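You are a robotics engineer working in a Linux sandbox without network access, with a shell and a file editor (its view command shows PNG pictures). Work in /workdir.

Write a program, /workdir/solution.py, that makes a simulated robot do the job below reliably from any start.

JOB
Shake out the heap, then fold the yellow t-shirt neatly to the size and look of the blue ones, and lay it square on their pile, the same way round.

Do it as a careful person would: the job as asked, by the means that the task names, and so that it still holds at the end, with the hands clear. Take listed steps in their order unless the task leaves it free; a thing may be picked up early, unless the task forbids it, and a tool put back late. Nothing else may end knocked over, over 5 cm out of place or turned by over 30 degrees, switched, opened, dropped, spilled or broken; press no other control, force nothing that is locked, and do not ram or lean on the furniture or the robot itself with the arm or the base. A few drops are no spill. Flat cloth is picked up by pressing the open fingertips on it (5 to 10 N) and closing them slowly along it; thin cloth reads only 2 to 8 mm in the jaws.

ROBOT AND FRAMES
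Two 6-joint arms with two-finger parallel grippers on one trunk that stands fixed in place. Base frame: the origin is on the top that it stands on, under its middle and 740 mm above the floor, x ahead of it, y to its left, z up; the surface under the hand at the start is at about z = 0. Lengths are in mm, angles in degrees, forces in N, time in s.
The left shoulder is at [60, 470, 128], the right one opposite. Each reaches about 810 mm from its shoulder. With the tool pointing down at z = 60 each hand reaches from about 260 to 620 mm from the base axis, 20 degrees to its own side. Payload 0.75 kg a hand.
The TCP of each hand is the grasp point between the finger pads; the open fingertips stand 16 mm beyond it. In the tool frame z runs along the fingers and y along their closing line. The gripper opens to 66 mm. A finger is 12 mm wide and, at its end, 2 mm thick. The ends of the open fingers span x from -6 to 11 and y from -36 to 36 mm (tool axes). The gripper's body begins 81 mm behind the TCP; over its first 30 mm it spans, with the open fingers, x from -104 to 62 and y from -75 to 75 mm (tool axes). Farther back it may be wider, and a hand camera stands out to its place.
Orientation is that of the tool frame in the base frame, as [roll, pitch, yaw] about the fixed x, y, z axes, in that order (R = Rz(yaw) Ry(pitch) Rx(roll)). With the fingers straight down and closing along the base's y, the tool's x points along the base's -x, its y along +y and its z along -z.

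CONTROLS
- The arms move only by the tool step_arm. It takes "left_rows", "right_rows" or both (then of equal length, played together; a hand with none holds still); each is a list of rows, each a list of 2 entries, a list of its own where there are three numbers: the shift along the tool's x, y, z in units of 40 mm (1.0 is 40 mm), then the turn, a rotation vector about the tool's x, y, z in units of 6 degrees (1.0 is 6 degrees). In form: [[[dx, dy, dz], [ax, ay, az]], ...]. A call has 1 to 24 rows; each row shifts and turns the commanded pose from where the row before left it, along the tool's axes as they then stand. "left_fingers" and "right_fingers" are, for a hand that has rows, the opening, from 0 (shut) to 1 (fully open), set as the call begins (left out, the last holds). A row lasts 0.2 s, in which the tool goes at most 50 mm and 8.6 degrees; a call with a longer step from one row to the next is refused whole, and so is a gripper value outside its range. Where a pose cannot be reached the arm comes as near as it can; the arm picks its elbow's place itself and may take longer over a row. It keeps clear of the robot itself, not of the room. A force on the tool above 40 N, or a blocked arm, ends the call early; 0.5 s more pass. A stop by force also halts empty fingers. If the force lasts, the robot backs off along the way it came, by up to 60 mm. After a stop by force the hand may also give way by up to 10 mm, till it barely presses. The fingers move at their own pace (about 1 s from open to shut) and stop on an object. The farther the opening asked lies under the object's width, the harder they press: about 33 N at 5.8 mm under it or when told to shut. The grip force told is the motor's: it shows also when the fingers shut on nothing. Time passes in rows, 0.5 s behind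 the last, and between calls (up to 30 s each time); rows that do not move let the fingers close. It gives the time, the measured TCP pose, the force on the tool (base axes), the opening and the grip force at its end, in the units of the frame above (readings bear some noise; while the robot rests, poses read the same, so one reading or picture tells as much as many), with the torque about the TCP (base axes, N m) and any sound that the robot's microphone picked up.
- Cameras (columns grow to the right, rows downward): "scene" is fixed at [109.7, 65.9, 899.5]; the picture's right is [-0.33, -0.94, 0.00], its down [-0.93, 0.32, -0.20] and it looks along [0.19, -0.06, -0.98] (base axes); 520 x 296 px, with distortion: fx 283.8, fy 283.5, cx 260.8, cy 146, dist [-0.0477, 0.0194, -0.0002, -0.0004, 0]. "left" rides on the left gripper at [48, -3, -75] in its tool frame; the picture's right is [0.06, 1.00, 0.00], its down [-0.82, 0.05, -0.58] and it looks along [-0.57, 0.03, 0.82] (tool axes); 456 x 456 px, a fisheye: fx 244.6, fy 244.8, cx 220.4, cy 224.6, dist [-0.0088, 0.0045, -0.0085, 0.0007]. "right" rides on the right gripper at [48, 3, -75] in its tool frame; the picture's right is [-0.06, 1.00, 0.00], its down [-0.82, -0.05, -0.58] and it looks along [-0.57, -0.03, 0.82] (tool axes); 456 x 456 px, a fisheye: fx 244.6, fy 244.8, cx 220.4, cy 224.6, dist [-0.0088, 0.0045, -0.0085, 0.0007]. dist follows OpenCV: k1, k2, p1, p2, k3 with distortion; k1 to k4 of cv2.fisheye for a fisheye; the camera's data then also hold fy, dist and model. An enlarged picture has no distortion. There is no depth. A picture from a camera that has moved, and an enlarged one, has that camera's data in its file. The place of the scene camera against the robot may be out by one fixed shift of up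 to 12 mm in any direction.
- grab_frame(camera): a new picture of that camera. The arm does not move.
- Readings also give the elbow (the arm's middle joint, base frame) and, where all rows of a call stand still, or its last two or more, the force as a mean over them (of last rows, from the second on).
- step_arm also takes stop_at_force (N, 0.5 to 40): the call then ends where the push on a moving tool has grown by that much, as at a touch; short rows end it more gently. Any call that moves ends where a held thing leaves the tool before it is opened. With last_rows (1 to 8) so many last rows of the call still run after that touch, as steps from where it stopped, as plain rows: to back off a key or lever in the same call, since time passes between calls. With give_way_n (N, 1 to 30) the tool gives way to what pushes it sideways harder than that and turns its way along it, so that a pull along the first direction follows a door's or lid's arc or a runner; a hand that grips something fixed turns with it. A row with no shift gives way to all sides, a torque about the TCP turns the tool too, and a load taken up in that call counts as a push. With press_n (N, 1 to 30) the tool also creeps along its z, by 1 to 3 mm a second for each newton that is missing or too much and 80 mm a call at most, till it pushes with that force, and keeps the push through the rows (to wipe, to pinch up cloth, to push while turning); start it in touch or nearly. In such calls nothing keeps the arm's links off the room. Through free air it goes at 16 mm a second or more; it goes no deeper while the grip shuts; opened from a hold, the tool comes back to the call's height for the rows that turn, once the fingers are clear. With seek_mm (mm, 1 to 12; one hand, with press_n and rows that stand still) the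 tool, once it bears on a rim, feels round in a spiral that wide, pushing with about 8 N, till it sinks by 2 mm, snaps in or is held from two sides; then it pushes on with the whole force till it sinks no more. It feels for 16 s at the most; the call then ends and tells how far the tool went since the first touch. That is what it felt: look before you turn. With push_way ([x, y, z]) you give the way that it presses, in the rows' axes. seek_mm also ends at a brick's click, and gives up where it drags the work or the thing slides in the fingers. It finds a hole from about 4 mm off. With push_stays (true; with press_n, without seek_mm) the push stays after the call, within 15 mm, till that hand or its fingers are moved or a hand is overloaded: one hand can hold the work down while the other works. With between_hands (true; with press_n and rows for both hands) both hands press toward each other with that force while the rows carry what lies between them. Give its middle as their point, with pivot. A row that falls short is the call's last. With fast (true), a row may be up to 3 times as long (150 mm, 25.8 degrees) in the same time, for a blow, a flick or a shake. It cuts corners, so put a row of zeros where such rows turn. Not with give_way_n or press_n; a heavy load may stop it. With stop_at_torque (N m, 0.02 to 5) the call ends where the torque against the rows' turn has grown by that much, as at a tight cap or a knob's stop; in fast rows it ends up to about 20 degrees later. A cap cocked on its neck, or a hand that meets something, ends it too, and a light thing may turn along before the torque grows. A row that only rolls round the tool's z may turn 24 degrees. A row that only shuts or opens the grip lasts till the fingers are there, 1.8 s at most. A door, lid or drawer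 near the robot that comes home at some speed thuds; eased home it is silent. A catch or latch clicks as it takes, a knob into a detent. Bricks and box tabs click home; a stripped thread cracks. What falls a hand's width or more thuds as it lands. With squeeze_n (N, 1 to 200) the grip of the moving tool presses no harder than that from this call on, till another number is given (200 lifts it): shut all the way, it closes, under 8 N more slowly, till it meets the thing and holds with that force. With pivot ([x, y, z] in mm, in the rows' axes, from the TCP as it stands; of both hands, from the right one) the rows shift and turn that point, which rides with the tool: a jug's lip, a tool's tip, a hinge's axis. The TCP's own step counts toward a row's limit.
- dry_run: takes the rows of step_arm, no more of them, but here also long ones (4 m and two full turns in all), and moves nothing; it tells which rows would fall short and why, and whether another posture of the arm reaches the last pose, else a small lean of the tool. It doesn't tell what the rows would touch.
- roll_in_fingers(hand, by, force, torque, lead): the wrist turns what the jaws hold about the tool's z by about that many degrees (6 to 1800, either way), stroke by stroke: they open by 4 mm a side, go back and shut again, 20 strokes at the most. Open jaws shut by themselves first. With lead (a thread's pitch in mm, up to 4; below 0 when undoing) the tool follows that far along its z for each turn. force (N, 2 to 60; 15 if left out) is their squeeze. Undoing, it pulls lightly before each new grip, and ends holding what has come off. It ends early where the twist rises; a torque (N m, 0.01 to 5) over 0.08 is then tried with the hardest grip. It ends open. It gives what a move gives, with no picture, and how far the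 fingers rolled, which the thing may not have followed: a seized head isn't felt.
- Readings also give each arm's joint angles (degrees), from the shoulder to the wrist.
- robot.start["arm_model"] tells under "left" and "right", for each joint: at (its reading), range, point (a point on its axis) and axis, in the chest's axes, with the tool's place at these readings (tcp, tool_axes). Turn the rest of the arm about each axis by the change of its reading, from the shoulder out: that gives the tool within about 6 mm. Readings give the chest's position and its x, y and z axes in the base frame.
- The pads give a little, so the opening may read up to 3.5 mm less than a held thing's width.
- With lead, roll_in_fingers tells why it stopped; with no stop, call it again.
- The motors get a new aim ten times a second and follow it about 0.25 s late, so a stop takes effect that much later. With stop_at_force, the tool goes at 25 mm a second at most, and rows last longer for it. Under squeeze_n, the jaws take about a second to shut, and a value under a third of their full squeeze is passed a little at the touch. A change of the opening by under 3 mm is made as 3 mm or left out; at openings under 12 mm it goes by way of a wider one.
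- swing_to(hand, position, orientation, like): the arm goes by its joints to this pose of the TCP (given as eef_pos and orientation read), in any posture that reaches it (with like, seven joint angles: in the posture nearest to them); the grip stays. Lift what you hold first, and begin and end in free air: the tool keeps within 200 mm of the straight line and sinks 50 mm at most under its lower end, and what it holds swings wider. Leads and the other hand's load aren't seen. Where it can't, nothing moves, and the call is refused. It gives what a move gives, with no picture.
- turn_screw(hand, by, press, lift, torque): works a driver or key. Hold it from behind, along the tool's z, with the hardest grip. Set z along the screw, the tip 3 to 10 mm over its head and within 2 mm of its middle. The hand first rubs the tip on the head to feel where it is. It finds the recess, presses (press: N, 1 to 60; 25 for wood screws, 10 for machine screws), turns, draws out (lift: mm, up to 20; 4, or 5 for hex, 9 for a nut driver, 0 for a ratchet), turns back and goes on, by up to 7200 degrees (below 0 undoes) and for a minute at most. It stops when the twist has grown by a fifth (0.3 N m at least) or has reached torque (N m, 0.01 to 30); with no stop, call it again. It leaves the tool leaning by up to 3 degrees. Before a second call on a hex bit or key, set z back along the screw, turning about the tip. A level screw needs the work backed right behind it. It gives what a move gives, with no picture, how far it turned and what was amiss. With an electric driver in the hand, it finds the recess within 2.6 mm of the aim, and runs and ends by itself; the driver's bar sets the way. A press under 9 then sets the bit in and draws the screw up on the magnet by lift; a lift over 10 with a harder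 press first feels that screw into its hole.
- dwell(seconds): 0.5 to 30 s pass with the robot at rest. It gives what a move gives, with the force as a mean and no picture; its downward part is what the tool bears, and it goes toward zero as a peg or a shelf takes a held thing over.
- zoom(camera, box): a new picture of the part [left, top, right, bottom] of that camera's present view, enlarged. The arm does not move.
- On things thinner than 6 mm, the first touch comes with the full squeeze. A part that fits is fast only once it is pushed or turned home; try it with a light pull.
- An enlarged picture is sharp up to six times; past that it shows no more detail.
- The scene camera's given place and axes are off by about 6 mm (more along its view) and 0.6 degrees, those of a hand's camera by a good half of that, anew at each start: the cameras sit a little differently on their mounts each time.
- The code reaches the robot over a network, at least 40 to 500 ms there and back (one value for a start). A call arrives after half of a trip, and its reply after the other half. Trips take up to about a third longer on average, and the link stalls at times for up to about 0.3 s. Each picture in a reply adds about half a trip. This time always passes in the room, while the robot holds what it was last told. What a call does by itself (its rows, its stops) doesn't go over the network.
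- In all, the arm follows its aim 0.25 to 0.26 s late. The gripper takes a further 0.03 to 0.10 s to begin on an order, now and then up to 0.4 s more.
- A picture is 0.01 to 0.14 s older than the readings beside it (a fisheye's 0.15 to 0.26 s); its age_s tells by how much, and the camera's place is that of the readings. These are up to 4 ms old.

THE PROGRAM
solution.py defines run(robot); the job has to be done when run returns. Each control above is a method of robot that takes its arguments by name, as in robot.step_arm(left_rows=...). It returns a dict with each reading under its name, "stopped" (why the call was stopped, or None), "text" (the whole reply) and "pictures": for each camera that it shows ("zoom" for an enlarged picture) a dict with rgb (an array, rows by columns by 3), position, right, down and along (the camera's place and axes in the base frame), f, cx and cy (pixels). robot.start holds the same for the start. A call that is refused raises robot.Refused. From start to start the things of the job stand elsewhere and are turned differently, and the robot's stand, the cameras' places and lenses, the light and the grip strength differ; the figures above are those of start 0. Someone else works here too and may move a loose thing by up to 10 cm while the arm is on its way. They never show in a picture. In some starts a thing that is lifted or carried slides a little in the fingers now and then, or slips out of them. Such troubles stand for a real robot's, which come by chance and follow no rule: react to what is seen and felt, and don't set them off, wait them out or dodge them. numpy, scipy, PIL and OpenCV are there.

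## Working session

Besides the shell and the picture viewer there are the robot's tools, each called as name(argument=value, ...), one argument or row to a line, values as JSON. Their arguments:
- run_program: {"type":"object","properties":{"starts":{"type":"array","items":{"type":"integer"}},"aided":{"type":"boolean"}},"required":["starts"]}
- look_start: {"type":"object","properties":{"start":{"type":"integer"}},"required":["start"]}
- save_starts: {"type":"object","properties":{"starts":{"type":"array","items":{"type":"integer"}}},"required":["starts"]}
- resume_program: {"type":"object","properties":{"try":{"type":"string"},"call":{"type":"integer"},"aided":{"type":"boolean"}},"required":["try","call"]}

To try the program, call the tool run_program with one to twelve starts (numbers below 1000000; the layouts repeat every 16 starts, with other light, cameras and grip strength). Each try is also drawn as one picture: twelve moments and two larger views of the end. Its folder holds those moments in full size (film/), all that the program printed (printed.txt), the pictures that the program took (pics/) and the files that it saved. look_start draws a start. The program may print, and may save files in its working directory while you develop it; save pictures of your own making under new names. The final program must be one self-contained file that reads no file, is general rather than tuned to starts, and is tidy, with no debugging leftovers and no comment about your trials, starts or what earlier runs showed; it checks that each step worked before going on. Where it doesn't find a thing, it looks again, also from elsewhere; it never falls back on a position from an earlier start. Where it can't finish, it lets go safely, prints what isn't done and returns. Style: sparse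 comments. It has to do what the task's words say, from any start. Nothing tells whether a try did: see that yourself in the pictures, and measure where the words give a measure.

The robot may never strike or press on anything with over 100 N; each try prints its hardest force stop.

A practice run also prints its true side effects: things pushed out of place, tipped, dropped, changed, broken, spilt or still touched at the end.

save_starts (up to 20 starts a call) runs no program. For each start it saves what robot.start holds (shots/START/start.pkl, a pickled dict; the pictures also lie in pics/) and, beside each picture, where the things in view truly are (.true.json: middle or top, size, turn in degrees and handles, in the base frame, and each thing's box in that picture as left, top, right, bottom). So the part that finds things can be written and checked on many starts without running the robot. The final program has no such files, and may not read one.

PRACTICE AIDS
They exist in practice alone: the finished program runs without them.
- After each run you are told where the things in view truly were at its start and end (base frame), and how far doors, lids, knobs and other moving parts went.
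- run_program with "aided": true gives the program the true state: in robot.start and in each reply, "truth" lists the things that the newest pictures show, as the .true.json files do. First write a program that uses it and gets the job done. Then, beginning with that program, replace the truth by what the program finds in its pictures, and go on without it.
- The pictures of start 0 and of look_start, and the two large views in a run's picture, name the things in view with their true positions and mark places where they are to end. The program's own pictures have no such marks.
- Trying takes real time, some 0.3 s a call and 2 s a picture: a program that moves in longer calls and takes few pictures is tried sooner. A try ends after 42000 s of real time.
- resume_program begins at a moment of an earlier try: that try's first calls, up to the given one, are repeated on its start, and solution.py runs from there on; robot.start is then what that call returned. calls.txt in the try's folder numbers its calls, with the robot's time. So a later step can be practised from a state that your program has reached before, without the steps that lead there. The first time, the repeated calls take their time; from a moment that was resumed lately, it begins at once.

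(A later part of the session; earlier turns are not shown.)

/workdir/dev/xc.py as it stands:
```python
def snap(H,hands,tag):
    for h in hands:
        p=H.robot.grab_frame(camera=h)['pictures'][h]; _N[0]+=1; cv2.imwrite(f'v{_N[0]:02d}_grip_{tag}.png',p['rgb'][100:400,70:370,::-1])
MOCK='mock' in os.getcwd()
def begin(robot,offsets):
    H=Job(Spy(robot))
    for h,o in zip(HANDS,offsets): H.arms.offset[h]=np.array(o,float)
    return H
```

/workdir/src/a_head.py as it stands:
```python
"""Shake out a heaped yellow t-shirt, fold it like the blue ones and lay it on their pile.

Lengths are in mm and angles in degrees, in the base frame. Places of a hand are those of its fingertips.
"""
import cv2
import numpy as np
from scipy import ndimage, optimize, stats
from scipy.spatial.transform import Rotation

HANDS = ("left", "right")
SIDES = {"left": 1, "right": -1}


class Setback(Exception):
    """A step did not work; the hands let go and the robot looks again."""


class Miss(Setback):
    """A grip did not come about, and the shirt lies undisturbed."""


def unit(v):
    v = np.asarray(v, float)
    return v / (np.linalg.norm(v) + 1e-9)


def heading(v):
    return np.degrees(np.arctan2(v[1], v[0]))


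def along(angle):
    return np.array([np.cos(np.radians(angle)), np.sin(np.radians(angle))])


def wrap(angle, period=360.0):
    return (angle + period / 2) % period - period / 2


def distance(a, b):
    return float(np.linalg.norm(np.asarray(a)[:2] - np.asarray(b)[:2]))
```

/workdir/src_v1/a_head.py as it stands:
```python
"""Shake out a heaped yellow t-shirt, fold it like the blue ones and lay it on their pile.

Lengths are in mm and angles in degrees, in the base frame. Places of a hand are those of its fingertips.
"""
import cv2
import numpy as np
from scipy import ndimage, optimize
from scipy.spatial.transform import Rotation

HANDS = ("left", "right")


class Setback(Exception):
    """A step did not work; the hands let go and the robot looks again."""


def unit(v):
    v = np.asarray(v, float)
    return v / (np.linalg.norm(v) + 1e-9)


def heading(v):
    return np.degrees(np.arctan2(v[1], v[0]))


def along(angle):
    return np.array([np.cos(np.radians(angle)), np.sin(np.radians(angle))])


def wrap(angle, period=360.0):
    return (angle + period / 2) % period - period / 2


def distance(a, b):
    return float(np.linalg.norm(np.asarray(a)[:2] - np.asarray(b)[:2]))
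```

View /workdir/tmp/m.png

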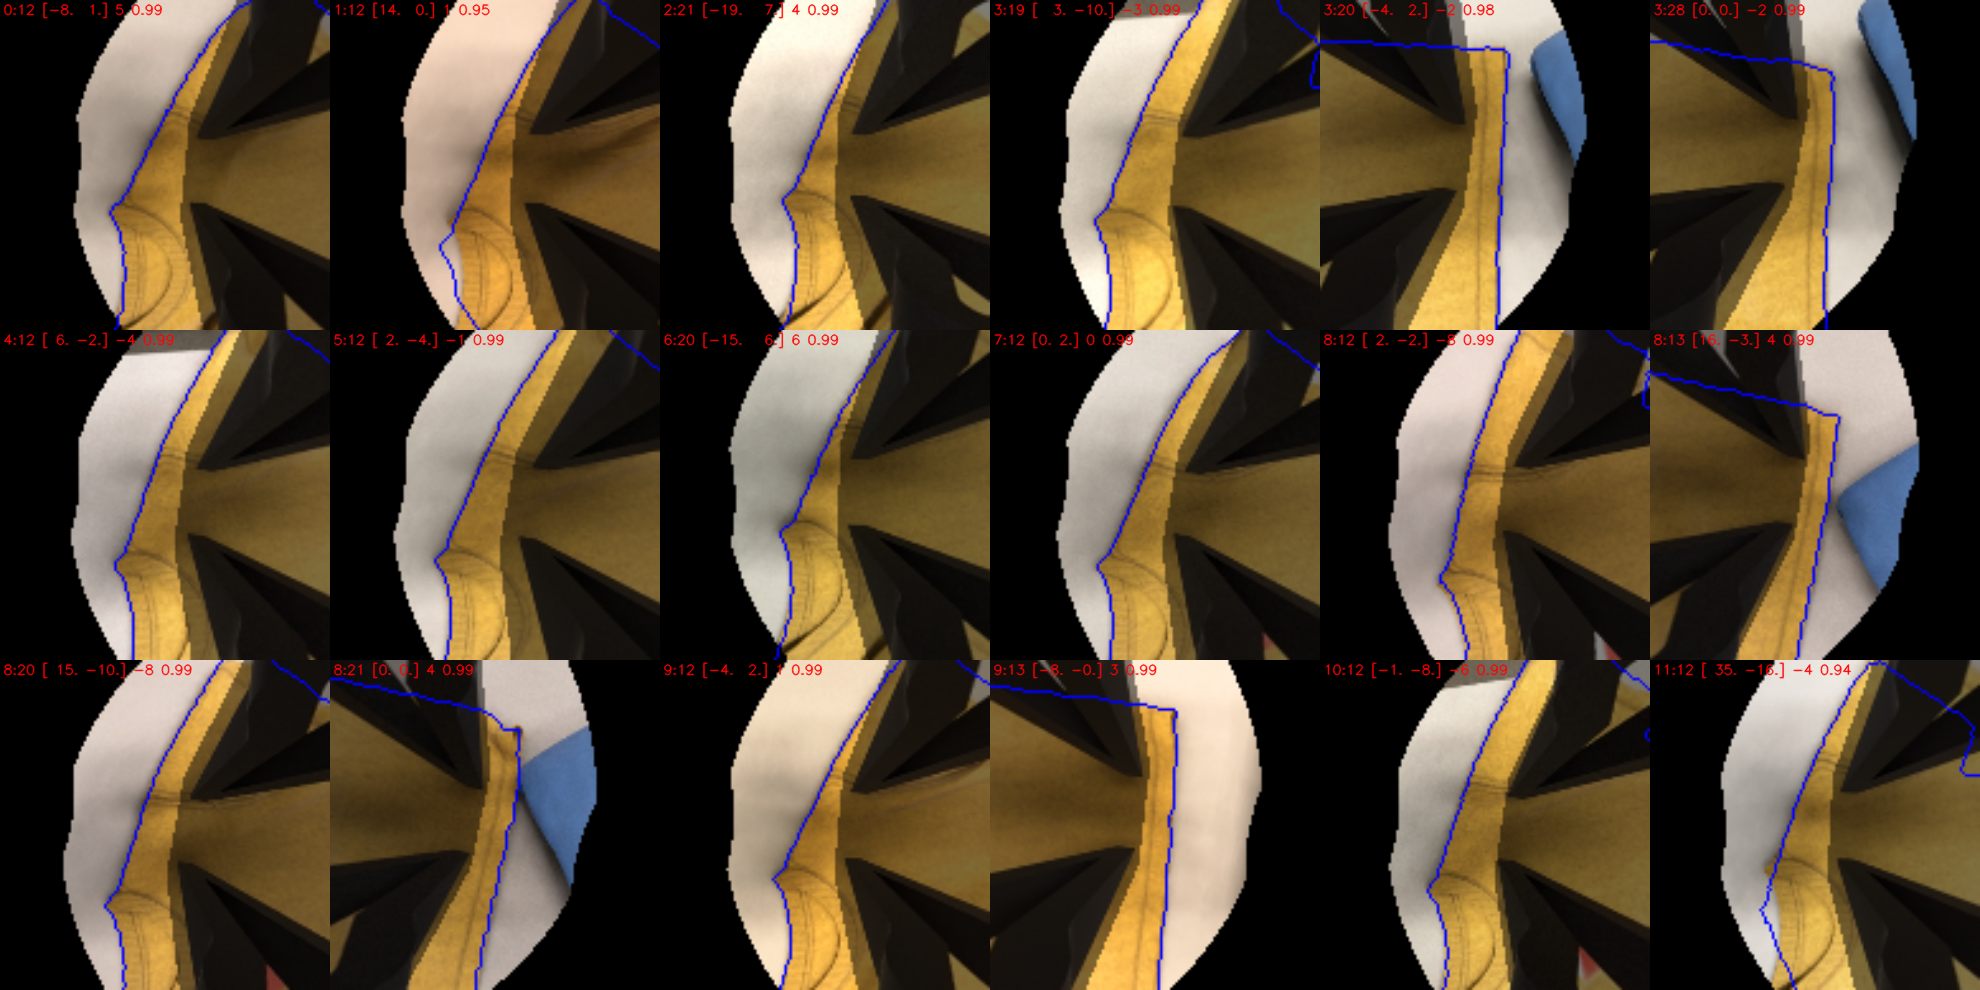

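```bash
cd /workdir; ls; ls src dev tmp | head -150; wc -l src/*.py; cat dev/build.sh
```

```text
__pycache__
dev
pics
runs
shots
solution.py
src
src_v1
start0
tmp
dev:
build.sh
cam.py
devlog.py
e1.py
e2.py
e3.py
e4.py
e5.py
e6.py
e7.py
ends.py
lib0.py
mock.py
off.py
reg.py
rv.py
sheet.py
show.py
sv.py
t1.py
vs.py
x1.py
x10.py
x11.py
x12.py
x13.py
x14.py
x2.py
x3.py
x4.py
x5.py
x6.py
x7.py
x8.py
x9.py
xc.py
zoomv.py

src:
a_head.py
b_arms.py
c_view.py
d_shirt.py
d_tpile.py
e_hands.py
e_open.py
f_fold.py
g_stack.py
h_job.py

tmp:
a.py
cov.py
lf.py
lies.pkl
log.txt
lv.py
m.png
m1.png
m2.png
mock_start0
mock_start1
mock_start12
mock_start2
mock_start3
mock_start7
pf.py
piles.py
plan.py
pp.py
pv.py
stb.py
t.py
   41 src/a_head.py
  163 src/b_arms.py
  104 src/c_view.py
  116 src/d_shirt.py
   56 src/d_tpile.py
  204 src/e_hands.py
  156 src/e_open.py
   74 src/f_fold.py
  129 src/g_stack.py
   34 src/h_job.py
 1077 total
#!/bin/bash
cd /workdir; cat src/a_head.py dev/devlog.py src/[b-y]_*.py dev/xc.py dev/$1.py > solution.py
```

```bash
cd /workdir; cat src/a_head.py src/b_arms.py src/c_view.py
```

```text
"""Shake out a heaped yellow t-shirt, fold it like the blue ones and lay it on their pile.

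Lengths are in mm and angles in degrees, in the base frame. Places of a hand are those of its fingertips.
"""
import cv2
import numpy as np
from scipy import ndimage, optimize, stats
from scipy.spatial.transform import Rotation

HANDS = ("left", "right")
SIDES = {"left": 1, "right": -1}


class Setback(Exception):
    """A step did not work; the hands let go and the robot looks again."""


class Miss(Setback):
    """A grip did not come about, and the shirt lies undisturbed."""


def unit(v):
    v = np.asarray(v, float)
    return v / (np.linalg.norm(v) + 1e-9)


def heading(v):
    return np.degrees(np.arctan2(v[1], v[0]))


def along(angle):
    return np.array([np.cos(np.radians(angle)), np.sin(np.radians(angle))])


def wrap(angle, period=360.0):
    return (angle + period / 2) % period - period / 2


def distance(a, b):
    return float(np.linalg.norm(np.asarray(a)[:2] - np.asarray(b)[:2]))


# ---------------------------------------------------------------- arms

SHOULDER = {"left": np.array([60.0, 470.0, 128.0]), "right": np.array([60.0, -470.0, 128.0])}
UPPER_ARM, FOREARM, WRIST_TO_TIP, TCP_TO_TIP = 306.0, 300.0, 216.0, 16.0
LONGEST_SPAN = 588.0
ROW_TURN, ROLL_RANGE = 8.2, 167.0
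UPRIGHT = dict.fromkeys(HANDS, (0.0, 0.0))
PARK = {"left": (270.0, 500.0, 170.0), "right": (270.0, -500.0, 210.0)}


def bearing(hand, tips):
    d = np.asarray(tips, float)[..., :2] - SHOULDER[hand][:2]
    return np.degrees(np.arctan2(d[..., 1], d[..., 0]))


def free_yaw(hand, place, angle):
    """The angle as a yaw within the wrist's range at that place."""
    return float(bearing(hand, place) + wrap(angle - bearing(hand, place)))


def tool_axis(leans):
    """The fingers' direction for a lean: a level vector that points where the tips point, its length in degrees."""
    angle = np.linalg.norm(leans, axis=-1, keepdims=True) + 1e-9
    return np.concatenate([leans / angle * np.sin(np.radians(angle)), -np.cos(np.radians(angle))], axis=-1)


def posture(hand, tips, axis):
    """Shoulder-to-wrist length, the upper arm's rise and the forearm's direction for these fingertips."""
    wrist = tips - SHOULDER[hand] - WRIST_TO_TIP * axis
    out, span = np.linalg.norm(wrist[..., :2], axis=-1), np.linalg.norm(wrist, axis=-1)
    cosine = (UPPER_ARM ** 2 + span ** 2 - FOREARM ** 2) / (2 * UPPER_ARM * span)
    rise = np.arctan2(wrist[..., 2], out) + np.arccos(np.clip(cosine, -1, 1))
    elbow = UPPER_ARM * np.concatenate([wrist[..., :2] * (np.cos(rise) / out)[..., None], np.sin(rise)[..., None]], -1)
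    return span, np.degrees(rise), (wrist - elbow) / FOREARM


def reaching_leans(hand, tips, wanted=(0.0, 0.0)):
    """The wanted leans, with as much outward lean added as each place needs; NaN where none reaches it."""
    tips = np.atleast_2d(tips)
    leans = np.reshape(wanted, (-1, 1, 2)) + np.arange(131.0)[:, None] * along(bearing(hand, tips)).T[:, None]
    axis = tool_axis(leans)
    span, rise, forearm = posture(hand, tips[:, None], axis)
    ok = (span < LONGEST_SPAN) & (rise > 13) & (np.sum(forearm * axis, axis=-1) > -0.45)
    return np.where(ok.any(1)[:, None], leans[np.arange(len(tips)), ok.argmax(1)], np.nan)


def tool_poses(hand, tips, leans, yaws, twists):
    """TCP places and tool rotations for rows of fingertip places, leans, yaws and small extra turns."""
    out, toward, axis = bearing(hand, tips), np.degrees(np.arctan2(leans[:, 1], leans[:, 0])), tool_axis(leans)

    def turned(yaw):
        return Rotation.from_euler("ZYZ", np.c_[toward, 180 - np.linalg.norm(leans, axis=1), toward - yaw], degrees=True)

    hinge, closing = np.cross(posture(hand, tips, axis)[2], axis), turned(out).apply([0, 1, 0])
    roll = np.degrees(np.arctan2(np.sum(np.cross(hinge, closing) * axis, axis=1), np.sum(hinge * closing, axis=1)))
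    middle = out + np.clip(wrap(roll, 180), -60, 60)
    turns = Rotation.from_rotvec(twists) * turned(np.clip(yaws, middle - ROLL_RANGE, middle + ROLL_RANGE))
    return tips - turns.apply([0, 0, TCP_TO_TIP]), turns


class Arms:
    """Moves the fingertips along ways given in the scene camera's frame."""

    def __init__(self, robot):
        self.robot = robot
        self.readings = dict(robot.start)
        self.offset = {h: np.zeros(3) for h in HANDS}
        self.command = {h: self.pose(h) for h in HANDS}
        self.yaw = {h: heading(-self.pose(h)[1].apply([1, 0, 0])) for h in HANDS}
        self.lean = {h: np.zeros(2) for h in HANDS}

    def pose(self, hand):
        return (np.array(self.readings[hand + "_eef_pos"], float),
                Rotation.from_euler("xyz", self.readings[hand + "_orientation"], degrees=True))

    def tip(self, hand, commanded=False):
        tcp, turn = self.command[hand] if commanded else self.pose(hand)
        return tcp + turn.apply([0, 0, TCP_TO_TIP]) - self.offset[hand]

    def width(self, hand):
        return self.readings[hand + "_grip_width"]

    def play(self, poses, fingers=None, **options):
        count = len(next(iter(poses.values())))
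        for first in range(0, count, 24):
            call = dict(options)
            for hand, path in poses.items():
                call[hand + "_rows"] = [self._row(hand, *pose) for pose in path[first:first + 24]]
                if fingers is not None:
                    call[hand + "_fingers"] = fingers
            try:
                reply = self.robot.step_arm(**call)
            except self.robot.Refused as refusal:
                reply = {"stopped": f"refused: {refusal}"}
            self.readings.update(reply)
            trouble = reply["stopped"] or next((k for k in reply if "out of reach" in k), None)
            for hand in poses:
                if trouble or "press_n" in options or np.linalg.norm(self.tip(hand) - self.tip(hand, True)) > 40:
                    self.command[hand] = self.pose(hand)
            if trouble:
                raise Setback(trouble)

    def _row(self, hand, tcp, turn):
        last_tcp, last_turn = self.command[hand]
        self.command[hand] = (tcp, turn)
        return [(last_turn.inv().apply(tcp - last_tcp) / 40).tolist(),
                ((last_turn.inv() * turn).as_rotvec(degrees=True) / 6).tolist()]

    def stay(self, hands, rows=1, fingers=None, **options):
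        self.play({h: [self.command[h]] * rows for h in hands}, fingers, **options)

    def move(self, ways, yaws=None, fingers=None, pace=48.0, rest=0, leans=None, **options):
        """Take each hand through its list of places, in step, turning it to its yaw on the way."""
        ways = {h: np.vstack([self.tip(h, True), way]) + self.offset[h] for h, way in ways.items()}
        legs = np.max([np.linalg.norm(np.diff(way, axis=0), axis=1) for way in ways.values()], axis=0)
        knots = np.r_[0, np.cumsum(legs + 0.01)]
        share = np.linspace(0, 1, int(knots[-1] / 6) + 20)
        tracks, effort = {}, 1e-6
        for hand, way in ways.items():
            tips = np.stack([np.interp(share * knots[-1], knots, column) for column in way.T], axis=1)
            out = tips[:, :2] - SHOULDER[hand][:2]
            nearest = np.interp(tips[:, 2:], (0, 120, 260), (202, 175, 130))
            tips[:, :2] += out * np.maximum(nearest / np.linalg.norm(out, axis=1, keepdims=True) - 1, 0)
            tips[0] = way[0]
            wanted = np.asarray((leans or self.lean)[hand], float)
            lean = reaching_leans(hand, tips, self.lean[hand] + np.outer(share, wanted - self.lean[hand]))
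            beyond = np.isnan(lean[:, 0])
            if beyond[len(beyond) // 4:].any():
                raise Setback(f"the {hand} hand cannot reach {way[-1].round()}")
            lean[beyond] = lean[~beyond][0]
            yaw = self.yaw[hand] + share * ((yaws or self.yaw)[hand] - self.yaw[hand])
            first = tool_poses(hand, tips[:1], lean[:1], yaw[:1], np.zeros((1, 3)))[1][0]
            twists = np.outer(1 - share, (self.command[hand][1] * first.inv()).as_rotvec())
            tracks[hand] = np.c_[tips, lean, yaw, twists]
            tcps, turns = tool_poses(hand, tips, lean, yaw, twists)
            effort = np.maximum(effort, np.linalg.norm(np.diff(tcps, axis=0), axis=1) / pace)
            effort = np.maximum(effort, np.degrees((turns[:-1].inv() * turns[1:]).magnitude()) / ROW_TURN)
        effort = np.r_[0, np.cumsum(effort)]
        marks = np.r_[np.linspace(0, effort[-1], int(effort[-1]) + 2)[1:], [effort[-1]] * rest]
        poses = {}
        for hand, track in tracks.items():
            rows = np.stack([np.interp(marks, effort, column) for column in track.T], axis=1)
            tcps, turns = tool_poses(hand, rows[:, :3], rows[:, 3:5], rows[:, 5], rows[:, 6:])
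            poses[hand] = [(tcps[i], turns[i]) for i in range(len(marks))]
            self.yaw[hand] = rows[-1, 5]
            self.lean[hand] = np.asarray((leans or self.lean)[hand], float)
        self.play(poses, fingers, **options)

    def shake(self, hands, stroke):
        swings = (0.8, 1.0, 0.2, 0.0, 0.8, 1.0, 0.2, 0.0, 0.0)
        self.play({h: [(self.command[h][0] + k * np.asarray(stroke), self.command[h][1]) for k in swings]
                   for h in hands}, fast=True)

    def park(self, hands=HANDS):
        ways = {}
        for hand in hands:
            x, y, z = self.tip(hand)
            if distance((x, y), PARK[hand]) > 30:
                ways[hand] = [(x, y, max(z, 110)), PARK[hand]]
        if ways:
            self.move(ways, {"left": -30.0, "right": 30.0}, leans=UPRIGHT)


# ---------------------------------------------------------------- pictures

CELL = 2.0
WORK_AREA = (-20, 580, -320, 500)


def around(place, half):
    return place[0] - half, place[0] + half, place[1] - half, place[1] + half


def project(picture, points):
    """Pixels of base-frame points, and whether each lies in the picture."""
    d = np.asarray(points, float) - np.asarray(picture["position"])
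    x, y, z = (d @ np.asarray(picture[axis]) for axis in ("right", "down", "along"))
    k = picture.get("dist")
    if picture.get("model") == "fisheye":
        r = np.hypot(x, y) + 1e-9
        angle = np.arctan2(r, z)
        scale = angle * np.polyval([*k[::-1], 1], angle ** 2) / r
        u, v, seen = x * scale, y * scale, angle < 0.98
    else:
        u, v = x / np.maximum(z, 1), y / np.maximum(z, 1)
        r2 = u * u + v * v
        seen = r2 < 2.5
        if k is not None and len(k):
            scale = 1 + k[0] * r2 + k[1] * r2 ** 2 + k[4] * r2 ** 3
            u, v = (u * scale + 2 * k[2] * u * v + k[3] * (r2 + 2 * u * u),
                    v * scale + k[2] * (r2 + 2 * v * v) + 2 * k[3] * u * v)
    u, v = u * picture["f"] + picture["cx"], v * picture.get("fy", picture["f"]) + picture["cy"]
    rows, columns = picture["rgb"].shape[:2]
    return u, v, seen & (u > 1) & (v > 1) & (u < columns - 2) & (v < rows - 2)


def largest_part(mask):
    labels, count = ndimage.label(mask)
    if not count:
        return mask
    return ndimage.binary_fill_holes(labels == np.bincount(labels[mask]).argmax())


def paint(polygons, shape, origin, cell):
    image = np.zeros(shape, "u1")
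    for polygon in polygons:
        cv2.fillPoly(image, [((polygon - origin) / cell * 16)[:, ::-1].round().astype("i4")], 1, shift=4)
    return image > 0


def overlap(a, b):
    return np.count_nonzero(a & b) / max(np.count_nonzero(a | b), 1)


def climb(score, values, steps, rounds):
    """The best score near the given values, and the values that give it."""
    simplex = np.asarray(values, float) + np.vstack([np.zeros(len(steps)), np.diag(steps)])
    found = optimize.minimize(lambda v: -score(v), simplex[0], method="Nelder-Mead",
                              options={"initial_simplex": simplex, "maxfev": rounds})
    return -found.fun, found.x


class TopView:
    """A picture laid onto a level plane; cell (i, j) lies at origin + CELL * (i, j)."""

    def __init__(self, picture, area=WORK_AREA, height=4.0):
        self.origin = np.array([area[0], area[2]], float)
        self.camera, self.height = np.asarray(picture["position"], float), height
        x, y = np.meshgrid(np.arange(area[0], area[1], CELL), np.arange(area[2], area[3], CELL), indexing="ij")
        self.places = np.stack([x, y], axis=-1)
        self.points = np.dstack([x, y, np.full_like(x, height)])
        u, v, self.seen = project(picture, self.points)
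        self.rgb = cv2.remap(picture["rgb"], u.astype("f4"), v.astype("f4"), cv2.INTER_LINEAR)
        self.rgb[~self.seen] = 0

    def colour(self, hues, saturation):
        hue, sat, value = cv2.split(cv2.cvtColor(cv2.GaussianBlur(self.rgb, (3, 3), 0), cv2.COLOR_RGB2HSV))
        return (hue >= hues[0]) & (hue <= hues[1]) & (sat > saturation) & (value > 35) & self.seen

    def yellow(self):
        return largest_part(self.colour((13, 32), 112) | self.red())

    def red(self):
        return self.colour((0, 8), 110) | self.colour((172, 180), 110)

    def blue(self):
        return largest_part(self.colour((98, 118), 75))

    def shown_at(self, places, height):
        """Where places at another height show in this view."""
        return self.camera[:2] + (places - self.camera[:2]) * (self.camera[2] - self.height) / (self.camera[2] - height)

    def at(self, image, places, outside=0.0):
        cells = (np.asarray(places, float) - self.origin) / CELL
        return ndimage.map_coordinates(image.astype("f4"), np.moveaxis(cells, -1, 0), order=1, cval=outside)


def view_past_fingers(picture, tcp, turn, area, height):
    """The top view from a hand's camera, without what the fingers hide."""
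    view = TopView(picture, area, height)
    camera = turn.inv().apply(np.asarray(picture["position"]) - tcp)
    rays = (view.points - tcp) @ turn.as_matrix() - camera
    x, y, _ = np.moveaxis(camera + rays * (TCP_TO_TIP - camera[2]) / np.maximum(rays[..., 2:], 1), -1, 0)
    view.seen &= x > 15 - 0.3 * np.maximum(np.abs(y) - 30, 0)
    return view
```

```bash
cd /workdir; cat src/d_shirt.py src/d_tpile.py
```

```text
# ---------------------------------------------------------------- the shirt's shape

# Half of the flat shirt's outline as (across, down from the collar's tips).
HALF = np.array([(0, 16), (30, 11), (52, 0), (74, 18), (132, 45), (190, 80), (242, 120), (201, 188), (160, 180),
                 (157, 437)], float)
OUTLINE = np.vstack([HALF[1:], HALF[::-1] * (-1, 1)])
SLEEVE_TIP, HEM_CORNER, PRINT = HALF[6], HALF[9], np.array([0.0, 110.0])


def clip_polygon(polygon, heights):
    """The part of a polygon whose corners' heights are below zero."""
    after, next_heights = np.roll(polygon, -1, axis=0), np.roll(heights, -1)
    cuts = polygon + (after - polygon) * (heights / (heights - next_heights + 1e-9))[:, None]
    keep = np.stack([heights <= 0, heights * next_heights < 0], axis=1)
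    return np.stack([polygon, cuts], axis=1)[keep]


class Lie:
    """How the shirt lies: the place and heading of its middle, and one straight fold or none."""

    MIDDLE = np.array([0.0, 220.0])

    def __init__(self, x, y, angle, fold_angle, fold_distance):
        self.values = np.array([x, y, angle, fold_angle, fold_distance])
        self.middle = self.values[:2]
        self.across, self.down = along(angle - 90), along(angle)
        self.normal = along(fold_angle)
        self.far = 1 if self.across[0] > 0 else -1
        self.fit = 0.0

    def beyond_fold(self, points):
        return (np.asarray(points, float) - self.MIDDLE) @ self.normal - self.values[4]

    def place(self, points):
        """Where points of the flat shirt lie on the table."""
        points = np.asarray(points, float)
        folded = points - self.MIDDLE - 2 * np.maximum(self.beyond_fold(points), 0)[..., None] * self.normal
        return self.middle + folded @ np.array([self.across, self.down])

    def locate(self, places):
        """Where places on the table lie on the shirt's unfolded part."""
        return (np.asarray(places, float) - self.middle) @ np.array([self.across, self.down]).T + self.MIDDLE

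    def is_clear(self, point):
        """Whether no distant part of the shirt lies over or under this point."""
        beyond = self.beyond_fold(point)
        twin = point - 2 * beyond * self.normal
        return abs(beyond) < 40 or cv2.pointPolygonTest(OUTLINE.astype("f4"), twin.tolist(), True) < -8

    def parts(self):
        heights = self.beyond_fold(OUTLINE)
        return [self.place(p) for p in (clip_polygon(OUTLINE, heights), clip_polygon(OUTLINE, -heights)) if len(p) > 2]


def fit_lie(view, cloth):
    """The lie whose outline covers the seen cloth best; its fit is the shared area over the joint one."""
    centre = view.places[cloth].mean(0)

    def refine(values, step, rounds):
        real, seen = cloth[::step, ::step], view.seen[::step, ::step]
        return climb(lambda v: overlap(paint(Lie(*v).parts(), real.shape, view.origin, CELL * step) & seen, real),
                     values, np.array([14, 14, 5, 6, 12]) * step / 3, rounds)

    folds = [(a, d) for a in range(0, 360, 12) for d in (0, 25, 50, 80, 110, 140)] + [(0, 400)]
    angles = np.arange(0, 360, 8)
    turns = np.array([(along(a - 90), along(a)) for a in angles])
    known = ndimage.uniform_filter(np.where(view.seen, cloth, 0.5), 5)
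    guesses = []
    for fold in folds:
        points = np.argwhere(paint(Lie(0, 0, 90, *fold).parts(), (56, 56), -420, 15)) * 15.0 - 420
        middle = points.mean(0)
        shared = view.at(known, centre + (points - middle) @ turns).sum(1) * 15 ** 2
        best = shared.argmax()
        joint = len(points) * 15 ** 2 + cloth.sum() * CELL ** 2 - shared[best]
        guesses.append((shared[best] / joint, [*centre - middle @ turns[best], angles[best], *fold]))

    ranked = sorted(guesses, key=lambda g: -g[0])[:14]
    ranked = sorted((refine(v, 3, 110) for _, v in ranked), key=lambda g: -g[0])[:3]
    fit, values = max((refine(v, 1, 160) for _, v in ranked), key=lambda g: g[0])
    lie = Lie(*values)
    lie.fit = fit
    return lie


class Band:
    """The partly folded shirt, measured from its outline; its way leads from the collar to the other end."""

    def __init__(self, points, way):
        self.points, self.way = points, way
        for _ in range(2):
            self.way = unit(self.middle(self.length() - 45) - self.middle(70))

    def length(self):
        return np.ptp(self.points @ self.way)

    def sides(self, depth, span=20):
        """Both side edges at a depth from the collar's tips."""
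        down, across = self.points @ self.way, along(heading(self.way) + 90)
        near = np.abs(down - down.min() - depth) < span
        if not near.any():
            raise Setback("the shirt is not folded into a band")
        return self.way * (down.min() + depth) + np.outer(np.percentile(self.points[near] @ across, (1, 99)), across)

    def middle(self, depth):
        return self.sides(depth).mean(0)

    def width(self, depth):
        return distance(*self.sides(depth)) + 4

    def bulge(self):
        """How far anything sticks out beyond the straight run of either side."""
        depths = np.arange(55, self.length() - 25, 8)
        edges = np.array([self.sides(d, 5) for d in depths]) @ along(heading(self.way) + 90) * (-1, 1)
        rests = [edge - stats.theilslopes(edge, depths)[0] * depths for edge in edges.T]
        return max(rest.max() - np.median(rest) for rest in rests)


# ---------------------------------------------------------------- the pile's shape

PILE_LENGTH, PILE_WIDTH, PILE_HEIGHT = 229.0, 189.0, 42.0
PILE_AREA = (60, 560, -640, 80)
# Half of a folded blue shirt's outline as (ahead of its middle, to the side); the collar is at the back.
PILE_HALF = np.array([(-98, 0), (-102, 28), (-114, 48), (-100, 64), (-94, 82), (-70, 89), (95, 86), (108, 72),
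                      (111, 0)], float)
PILE_OUTLINE = np.vstack([PILE_HALF, PILE_HALF[::-1] * (1, -1)])
# The ways in which the pile can be pushed, against its heading, and how far from its middle the fingers then touch it.
PUSH_REACH = {0: 104.0, 90: 93.0, 180: 111.0, 270: 93.0}


class Pile:
    """Where the pile lies; it heads from its collar to its fold."""

    def __init__(self, x, y, angle):
        self.middle, self.angle = np.array([x, y]), angle
        self.ahead, self.side = along(angle), along(angle + 90)
        self.fit = self.share_seen = 0.0

    def place(self, points):
        return self.middle + np.asarray(points, float) @ np.array([self.ahead, self.side])

    def locate(self, places):
        return (np.asarray(places, float) - self.middle) @ np.array([self.ahead, self.side]).T

    def silhouette(self, view, top):
        layers = [view.shown_at(self.place(PILE_OUTLINE), height) for height in (6, top / 2, top - 8)]
        return paint(layers, view.seen.shape, view.origin, CELL)

    def pushed(self, way, length, turn):
        return Pile(*self.middle + length * along(self.angle + way + turn / 2), self.angle + turn)

    def best_push(self, fault):
        """The way, length and turn of the push along an arc that leaves the least fault."""
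        pushes = [(way, length, length * bend) for way in PUSH_REACH for length in range(12, 330, 6)
                  for bend in np.linspace(-0.22, 0.22, 17)]
        return min(pushes, key=lambda push: fault(self.pushed(*push)) + push[1] / 2000)


def fit_pile(view, mask, top, angles):
    """The pile whose silhouette covers the mask best; its fit is 0 where too little of it shows."""
    if mask.sum() * CELL ** 2 < 6000:
        return Pile(0, 0, 0)
    x, y = view.places[mask].mean(0)

    def score(values):
        return overlap(Pile(*values).silhouette(view, top) & view.seen, mask)

    rough = [climb(score, (x, y, angle), (20, 20, 12), 60) for angle in angles]
    fit, values = climb(score, max(rough, key=lambda r: r[0] + 0.03 * along(r[1][2])[0])[1], (4, 4, 3), 120)
    pile = Pile(*values[:2], wrap(values[2]))
    pile.fit, pile.share_seen = fit, view.seen[pile.silhouette(view, top)].mean()
    return pile
```

```bash
cd /workdir; cat src/e_hands.py src/e_open.py
```

```text
# ---------------------------------------------------------------- handling cloth

OPENING = 0.6
PRESS, LIGHT_PRESS = 6.0, 3.0
HOVER = 34.0
MAST_CLEARANCE = 165.0


def can_reach(hand, place):
    return 205 < distance(place, SHOULDER[hand]) < 700 and np.linalg.norm(place) > 115 and 60 < place[0] < 490


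def grip_yaw(hand, place, wanted):
    """The yaw nearest to the wanted one at which both fingertips lie level and the hand clears the mast."""
    out = float(bearing(hand, place))
    if not np.linalg.norm(reaching_leans(hand, [*place, 8.0])) < 4:
        return out
    if np.linalg.norm(place) < MAST_CLEARANCE:
        wanted = heading(place) + wrap(wanted - heading(place), 180)
        return out + np.clip(wrap(wanted - out), -150, 150)
    return out + wrap(wanted - out, 180)


def register(seen_by_hand, scene, cloth, place):
    """The shift that, with a slight turn, lays the hand's view on the scene camera's, and how well they then agree."""
    span = 20
    weight = np.exp(-np.sum((seen_by_hand.places - place) ** 2, axis=-1) / (2 * 65.0 ** 2)) * seen_by_hand.seen
    patch = (np.where(seen_by_hand.yellow(), 1, -1) * weight).astype("f4")
    cells = np.moveaxis(np.indices(np.add(patch.shape, 2 * span)), 0, -1) - span
    shifts = CELL * cells[:2 * span + 1, :2 * span + 1]
    matches = []
    for turn in range(-9, 10):
        axes = np.array([along(turn), along(turn + 90)])
        known = scene.at(np.where(cloth, 1, -1) * scene.seen, place + (seen_by_hand.origin + CELL * cells - place) @ axes)
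        shared = cv2.matchTemplate(known, patch, cv2.TM_CCORR)
        score = shared - PRIOR * np.sum(shifts ** 2, axis=-1) - 0.5 * turn ** 2
        best = np.unravel_index(score.argmax(), score.shape)
        possible = cv2.matchTemplate(np.abs(known), np.abs(patch), cv2.TM_CCORR)[best]
        matches.append((score[best], shifts[best] @ axes, shared[best] / (possible + 1), turn))
    return max(matches, key=lambda match: match[0])[1:]


def has_moved(before, after):
    """Whether a mask now covers much that lay well outside it."""
    return np.count_nonzero(after & (ndimage.distance_transform_edt(~before) * CELL > 10)) * CELL ** 2 > 1200


class Handler:
    """Looks at the shirt, pinches it and lets it go."""

    def __init__(self, robot):
        self.robot = robot
        self.arms = Arms(robot)
        self.scene = self.cloth = None
        self.whole = robot.grab_frame(camera="scene")["pictures"]["scene"]
        for hand in HANDS:
            self.arms.offset[hand][2] = 3.0

    def scene_view(self, area=WORK_AREA, height=4.0):
        """The top view from an enlarged scene picture of the area."""
        u, v, _ = project(self.whole, [(x, y, height) for x in area[:2] for y in area[2:]])
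        rows, columns = self.whole["rgb"].shape[:2]
        box = np.clip([u.min(), v.min(), u.max(), v.max()], 0, [columns, rows] * 2).astype(int).tolist()
        return TopView(self.robot.zoom(camera="scene", box=box)["pictures"]["zoom"], area, height)

    def hand_view(self, hand, area, height):
        picture = dict(self.robot.grab_frame(camera=hand)["pictures"][hand])
        picture["position"] = np.asarray(picture["position"]) - self.arms.offset[hand]
        tcp, turn = self.arms.pose(hand)
        return view_past_fingers(picture, tcp - self.arms.offset[hand], turn, area, height)

    def wide_view(self, hand, place, area, height):
        """The scene camera's top view, completed by what a hand sees from high above a place."""
        self.arms.move({hand: [(*place, 300)]}, {hand: 0.0}, leans=UPRIGHT, rest=2)
        extra = self.hand_view(hand, area, height)
        self.arms.park([hand])
        view = self.scene_view(area, height)
        view.rgb[~view.seen] = extra.rgb[~view.seen]
        view.seen |= extra.seen
        return view

    def look(self, height=4.0):
        """Find the yellow shirt; gives the places that it covers."""
        self.scene = self.scene_view(height=height)
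        for place in ((250, 250), (420, 300)):
            if self.scene.yellow().sum() * CELL ** 2 < 9000 and self.arms.width("left") > 12:
                self.scene = self.wide_view("left", place, WORK_AREA, height)
        self.cloth = self.scene.yellow()
        if self.cloth.sum() * CELL ** 2 < 6000:
            raise Setback("the yellow shirt is not in sight")
        return self.scene.places[self.cloth]

    def complete(self, outlines):
        """Take the shirt to lie within these outlines wherever the scene camera cannot see."""
        self.cloth |= paint(outlines, self.cloth.shape, self.scene.origin, CELL) & ~self.scene.seen
        self.scene.seen[:] = True
        return self.scene.places[self.cloth]

    def inside(self, place, depth=17.0):
        """The place that lies so deep in the cloth from its outline nearest to the given place."""
        points = self.scene.places[self.cloth]
        edge = points[np.linalg.norm(points - place, axis=1).argmin()]
        return edge + depth * unit(points[np.linalg.norm(points - edge, axis=1) < 45].mean(0) - edge)

    def edge_along(self, start, way):
        """Where a line from a place in the cloth first leaves it."""
        steps = np.arange(300.0)
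        return start + way * steps[np.argmin(self.scene.at(self.cloth, start + np.outer(steps, way)) > 0.5)]

    def sight(self, hand, place, height):
        """Correct the hand's offset by what its camera sees around the place."""
        view = self.hand_view(hand, around(place, 130), height)
        shift, agreement = register(view, self.scene, self.cloth, place)
        log("sight", hand, place.round(), shift, round(agreement, 3), self.arms.offset[hand].round(1), view=view)
        if agreement < 0.9 or np.linalg.norm(shift) > 14:
            if has_moved(self.cloth, self.scene_view(height=self.scene.height).yellow()):
                raise Miss("the shirt has been moved")
        if agreement > 0.85:
            self.arms.offset[hand][:2] -= shift

    def pinch(self, grips, opening=OPENING, floor=0.0, height=0.0, travel=100.0, leans=None, shifts=None):
        """Pinch cloth of some height on a firm floor; grips gives each hand's place and wanted yaw."""
        arms, ways, yaws = self.arms, {}, {}
        for hand, (place, wanted) in grips.items():
            yaws[hand] = wanted if leans else grip_yaw(hand, place, wanted)
            behind = place + 20 * along(yaws[hand])
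            x, y, z = arms.tip(hand)
            ways[hand] = [(x, y, max(z, floor + travel - 30)), (*behind, floor + travel),
                          (*behind, floor + height + HOVER)]
        arms.move(ways, yaws, opening, rest=1, leans=leans or UPRIGHT)
        for hand, (place, _) in grips.items():
            self.sight(hand, place, floor + height + 4)
        aims = {h: grips[h][0] + (arms.tip(h, True) - arms.tip(h))[:2] for h in grips}
        arms.move({h: [(*aim, floor + height + 24), (*aim, floor + height / 4 + 9)] for h, aim in aims.items()}, pace=25)
        self.press(list(grips), LIGHT_PRESS if leans else PRESS)
        if not floor + height:
            for hand in grips:
                arms.offset[hand][2] += np.clip(arms.tip(hand)[2], -8, 8) / 2
        self.close(shifts or dict.fromkeys(grips, (0.0, 0.0)), LIGHT_PRESS if shifts else PRESS)
        self.check_hold(grips, Miss)

    def clamp(self, edges, inward, yaws, leans, bite, floor, height):
        """Close on all layers at an edge, the outer finger sweeping in beneath them."""
        opening = bite + 14
        grips = {h: (place + inward * (bite - opening / 2), yaws[h]) for h, place in edges.items()}
        self.pinch(grips, opening / 66, floor, height, leans=leans, shifts=dict.fromkeys(edges, inward * opening / 2))

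    def press(self, hands, push):
        arms = self.arms
        for rows in (4, 3, 3, 4):
            before = {h: arms.tip(h)[2] for h in hands}
            arms.stay(hands, rows, press_n=push)
            if all(arms.readings[h + "_force"][2] > push + 2 or before[h] - arms.tip(h)[2] < 2 for h in hands):
                return

    def close(self, shifts, push):
        arms = self.arms
        try:
            arms.play({h: [(arms.command[h][0] + np.r_[np.multiply(shift, part), 0], arms.command[h][1])
                           for part in (0.3, 0.6, 0.85, 1, 1)] for h, shift in shifts.items()}, 0.0, press_n=push)
        except Setback:
            arms.stay(list(shifts), 4, 0.0)

    def holds(self, hand):
        return 1.0 < self.arms.width(hand) < 14

    def check_hold(self, hands, trouble=Setback):
        for hand in hands:
            if not self.holds(hand):
                raise trouble(f"the {hand} hand holds no cloth")

    def release(self, sweeps, opening):
        """Let go and brush the held edge flat."""
        self.check_hold(sweeps)
        self.arms.stay(sweeps, 2, opening)
        tips = {h: self.arms.tip(h, True) + (*sweep, 2) for h, sweep in sweeps.items()}
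        self.arms.move({h: [tip, tip + (*np.multiply(sweeps[h], 0.3), 45)] for h, tip in tips.items()}, pace=30)

    def let_go(self, hands=HANDS):
        """Set down on the table whatever the hands hold, open them and draw them back."""
        arms = self.arms
        for _ in range(4):
            try:
                tips = {h: arms.tip(h) for h in hands if self.holds(h)}
                if any(tip[2] > 90 or tip[0] > 490 for tip in tips.values()):
                    arms.park([h for h in hands if h not in tips])
                    shift = (290, 60) - np.mean(list(tips.values()), axis=0)[:2]
                    arms.move({h: [(*tip[:2] + shift, z) for z in (max(tip[2], 200), 70)] for h, tip in tips.items()})
                arms.stay(hands, 2, OPENING)
                return arms.park(hands)
            except Setback as trouble:
                print("While letting go:", trouble)

    def persist(self, step, hands=HANDS):
        """Carry out a step, anew where its grip misses."""
        for _ in range(3):
            try:
                return step()
            except Miss as miss:
                print("Gripping again:", miss)
                self.let_go(hands)
        raise Setback("the grip missed three times")


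# ---------------------------------------------------------------- opening the shirt out

# Points of the shirt's outline, each with the way that the outline faces there.
SHOULDER_SEAM = ((138, 49), (0.5, -0.87))
MID_SLEEVE = ((190, 80), (0.55, -0.83))
HEM_TIP = (HEM_CORNER, (0.71, 0.71))
# The lines by which the shirt is held: along its side, and along a side's fold.
SIDE_LINE = np.array([(130, 64), (145, 425)], float)
FOLD_LINE = np.array([(97, 45), (70, 423)], float)


class Opener(Handler):
    """Shakes the heap out and lays the shirt face down, collar to the left, its near side folded in."""

    hem_line = -135.0

    def open_out(self):
        lays_in_a_row = 0
        for _ in range(12):
            lie = self.lie()
            flat = lie.fit > 0.935 and self.far_side_is_flat(lie)
            face_up = self.shows_print(lie)
            log("lie", lie.values.round(), round(lie.fit, 3), flat, face_up, view=self.scene, marks=lie.parts()); self.robot.tell()
            if flat and not face_up and np.abs(lie.beyond_fold(FOLD_LINE * (-lie.far, 1))).max() < 17:
                return lie
            grips = self.side_grips(lie) if lie.fit > 0.78 and lays_in_a_row < 4 else None
            try:
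                if flat and face_up:
                    self.lay_by_fold(lie)
                elif grips:
                    self.lay_by(grips, SIDE_LINE, 262, shake=lie.fit < 0.935)
                else:
                    self.shake_out(lie)
                lays_in_a_row = lays_in_a_row + 1 if grips else 0
            except Setback as trouble:
                print("Looking again:", trouble); log("SETBACK", trouble)
                self.let_go()
        raise Setback("the shirt does not lie open")

    def lie(self):
        self.look()
        lie = fit_lie(self.scene, self.cloth)
        if lie.fit > 0.85:
            self.complete(lie.parts())
        return lie

    def shows_print(self, lie):
        near = np.linalg.norm(self.scene.places - lie.place(PRINT), axis=-1) < 65
        return np.count_nonzero(self.scene.red() & self.cloth & near) * CELL ** 2 > 60

    @staticmethod
    def far_side_is_flat(lie):
        points = np.array([(-40, 10), (-40, 437), SLEEVE_TIP, HEM_CORNER]) * (lie.far, 1)
        return lie.down[1] < -0.9 and lie.beyond_fold(points).max() < 8

    def find(self, lie, feature, sign):
        """Where to pinch a feature on one side of the shirt, or None where it does not lie free."""
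        point, outward = np.multiply(feature, (sign, 1))
        place = lie.place(point)
        outward = unit(lie.place(point + outward) - place)
        steps = self.scene.places[self.cloth] - place
        steps = steps[np.linalg.norm(steps, axis=1) < 70]
        if not len(steps) or not lie.is_clear(point):
            return None
        step = steps[(steps @ outward - (steps @ along(heading(outward) + 90)) ** 2 / 70).argmax()]
        return self.inside(place + step) if np.linalg.norm(step) < 58 else None

    def side_grips(self, lie):
        """A shoulder for the left hand and the hem's corner below it for the right, or None."""
        for sign in sorted((1, -1), key=lambda s: -lie.place(SIDE_LINE * (s, 1))[:, 0].sum()):
            grips = {"left": self.find(lie, SHOULDER_SEAM, sign), "right": self.find(lie, HEM_TIP, sign)}
            if all(place is not None and can_reach(h, place) for h, place in grips.items()):
                arm_lines = [np.linspace(SHOULDER[h][:2], grips[h], 20) for h in HANDS]
                if np.linalg.norm(arm_lines[0][:, None] - arm_lines[1], axis=-1).min() > 200:
                    return grips
        return None

    def protrusion(self):
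        """The tip of what sticks out farthest from the bulk of the cloth, within the left hand's reach."""
        bulk = ndimage.distance_transform_edt(self.cloth) * CELL
        out = ndimage.distance_transform_edt(bulk < min(45, 0.8 * bulk.max()))[self.cloth]
        for tip in self.scene.places[self.cloth][np.argsort(-out)][::10]:
            if can_reach("left", tip):
                return self.inside(tip)
        raise Setback("the shirt lies out of reach")

    def shake_out(self, lie):
        """Hang the shirt from a sleeve, then from there and its farthest corner, and lay it down."""
        sleeves = [self.find(lie, MID_SLEEVE, sign) for sign in (1, -1)] if lie.fit > 0.78 else []
        sleeves = [place for place in sleeves if place is not None and can_reach("left", place)]
        self.trail(max(sleeves, key=lambda place: place[0]) if sleeves else self.protrusion())
        span = self.persist(self.take_far_end, ["right"])
        if span:
            slant = np.clip((span - 400) * 1.4, 0, 130)
            self.spread({"left": (110 + slant, np.sqrt(span ** 2 - slant ** 2) - 120), "right": (110, -120)},
                        {"left": -60.0, "right": 70.0}, shake=True)
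        else:
            self.let_go()

    def trail(self, place, floor=0.0):
        """Hang the shirt from one place, shake it and draw it out straight; the left hand keeps hold."""
        arms = self.arms
        centre = self.scene.places[self.cloth].mean(0)
        self.pinch({"left": (place, heading(place - centre))}, floor=floor, travel=140)
        arms.move({"left": [(*place, floor + 130), (230, -60, 420), (190, -115, 540)]}, {"left": -78.0})
        arms.shake(["left"], (130, 40, -25))
        arms.move({"left": [(260, 70, 380), (330, 260, 170), (390, 390, 70), (425, 470, 35)]}, {"left": -20.0})
        self.check_hold(["left"])

    def take_far_end(self):
        """Pinch the trailed shirt's free end; gives the span between the hands, or 0 where it is still bunched."""
        points, held = self.look(), self.arms.tip("left")[:2]
        end = self.inside(points[np.linalg.norm(points - held, axis=1).argmax()])
        log("rope", end.round(), round(distance(held, end)), view=self.scene, marks=[end]); self.robot.tell()
        if distance(held, end) < 370 or not can_reach("right", end):
            return 0
        self.pinch({"right": (end, heading(held - end))})
        return min(distance(held, end), 505)

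    def lay_by_fold(self, lie):
        """Turn the shirt face down by its far fold line, so that the side beyond it falls onto the back."""
        top, hem = lie.place(FOLD_LINE * (lie.far, 1))
        self.lay_by({"left": self.edge_along(top + 25 * lie.down, -lie.down) + 17 * lie.down,
                     "right": self.edge_along(hem - 25 * lie.down, lie.down) - 14 * lie.down}, FOLD_LINE, 246, False)

    def lay_by(self, grips, line, middle, shake):
        """Hold the shirt by a line from shoulder to hem and lay it out with its middle at that distance ahead."""
        way = heading(grips["right"] - grips["left"])
        log("lay", grips, round(distance(*grips.values())), view=self.scene, marks=list(grips.values()))
        self.pinch({h: (place, way) for h, place in grips.items()})
        span = np.clip(distance(*grips.values()) - distance(*line), 0, 12) + line[1, 1] - line[0, 1] - 4
        ends = {"left": np.array([middle - line[0, 0], self.hem_line + span]),
                "right": np.array([middle - line[1, 0], self.hem_line])}
        turn = wrap(heading(ends["right"] - ends["left"]) - way)
        self.spread(ends, {h: self.arms.yaw[h] + turn for h in HANDS}, shake)

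    def spread(self, ends, yaws, shake):
        """Hang the shirt between the hands, beyond the table's edge, and draw it back over the edge to the ends."""
        arms = self.arms
        rise, near = (ends["right"][0] - ends["left"][0]) / 2, (ends["right"][0] + ends["left"][0]) / 2

        def way(*stations):
            return {h: [(x + (ends[h][0] - near) * (1 - up), ends[h][1], z + sign * rise * up)
                        for x, z, up in stations] for h, sign in SIDES.items()}

        lift = way((440, 300, 0.7), (490, 430, 1))
        arms.move({h: [arms.tip(h) + (0, 0, 70)] + lift[h] for h in HANDS}, yaws)
        if shake:
            arms.shake(HANDS, (-120, 0, -20))
        self.check_hold(HANDS)
        arms.move(way((600, 380, 1), (610, 270, 1), (540, 170, 0.7), (near + 190, 75, 0.2), (near + 60, 25, 0),
                      (near, 11, 0)))
        self.release(dict.fromkeys(HANDS, (-22, 0)), 0.35)
        arms.park()
```

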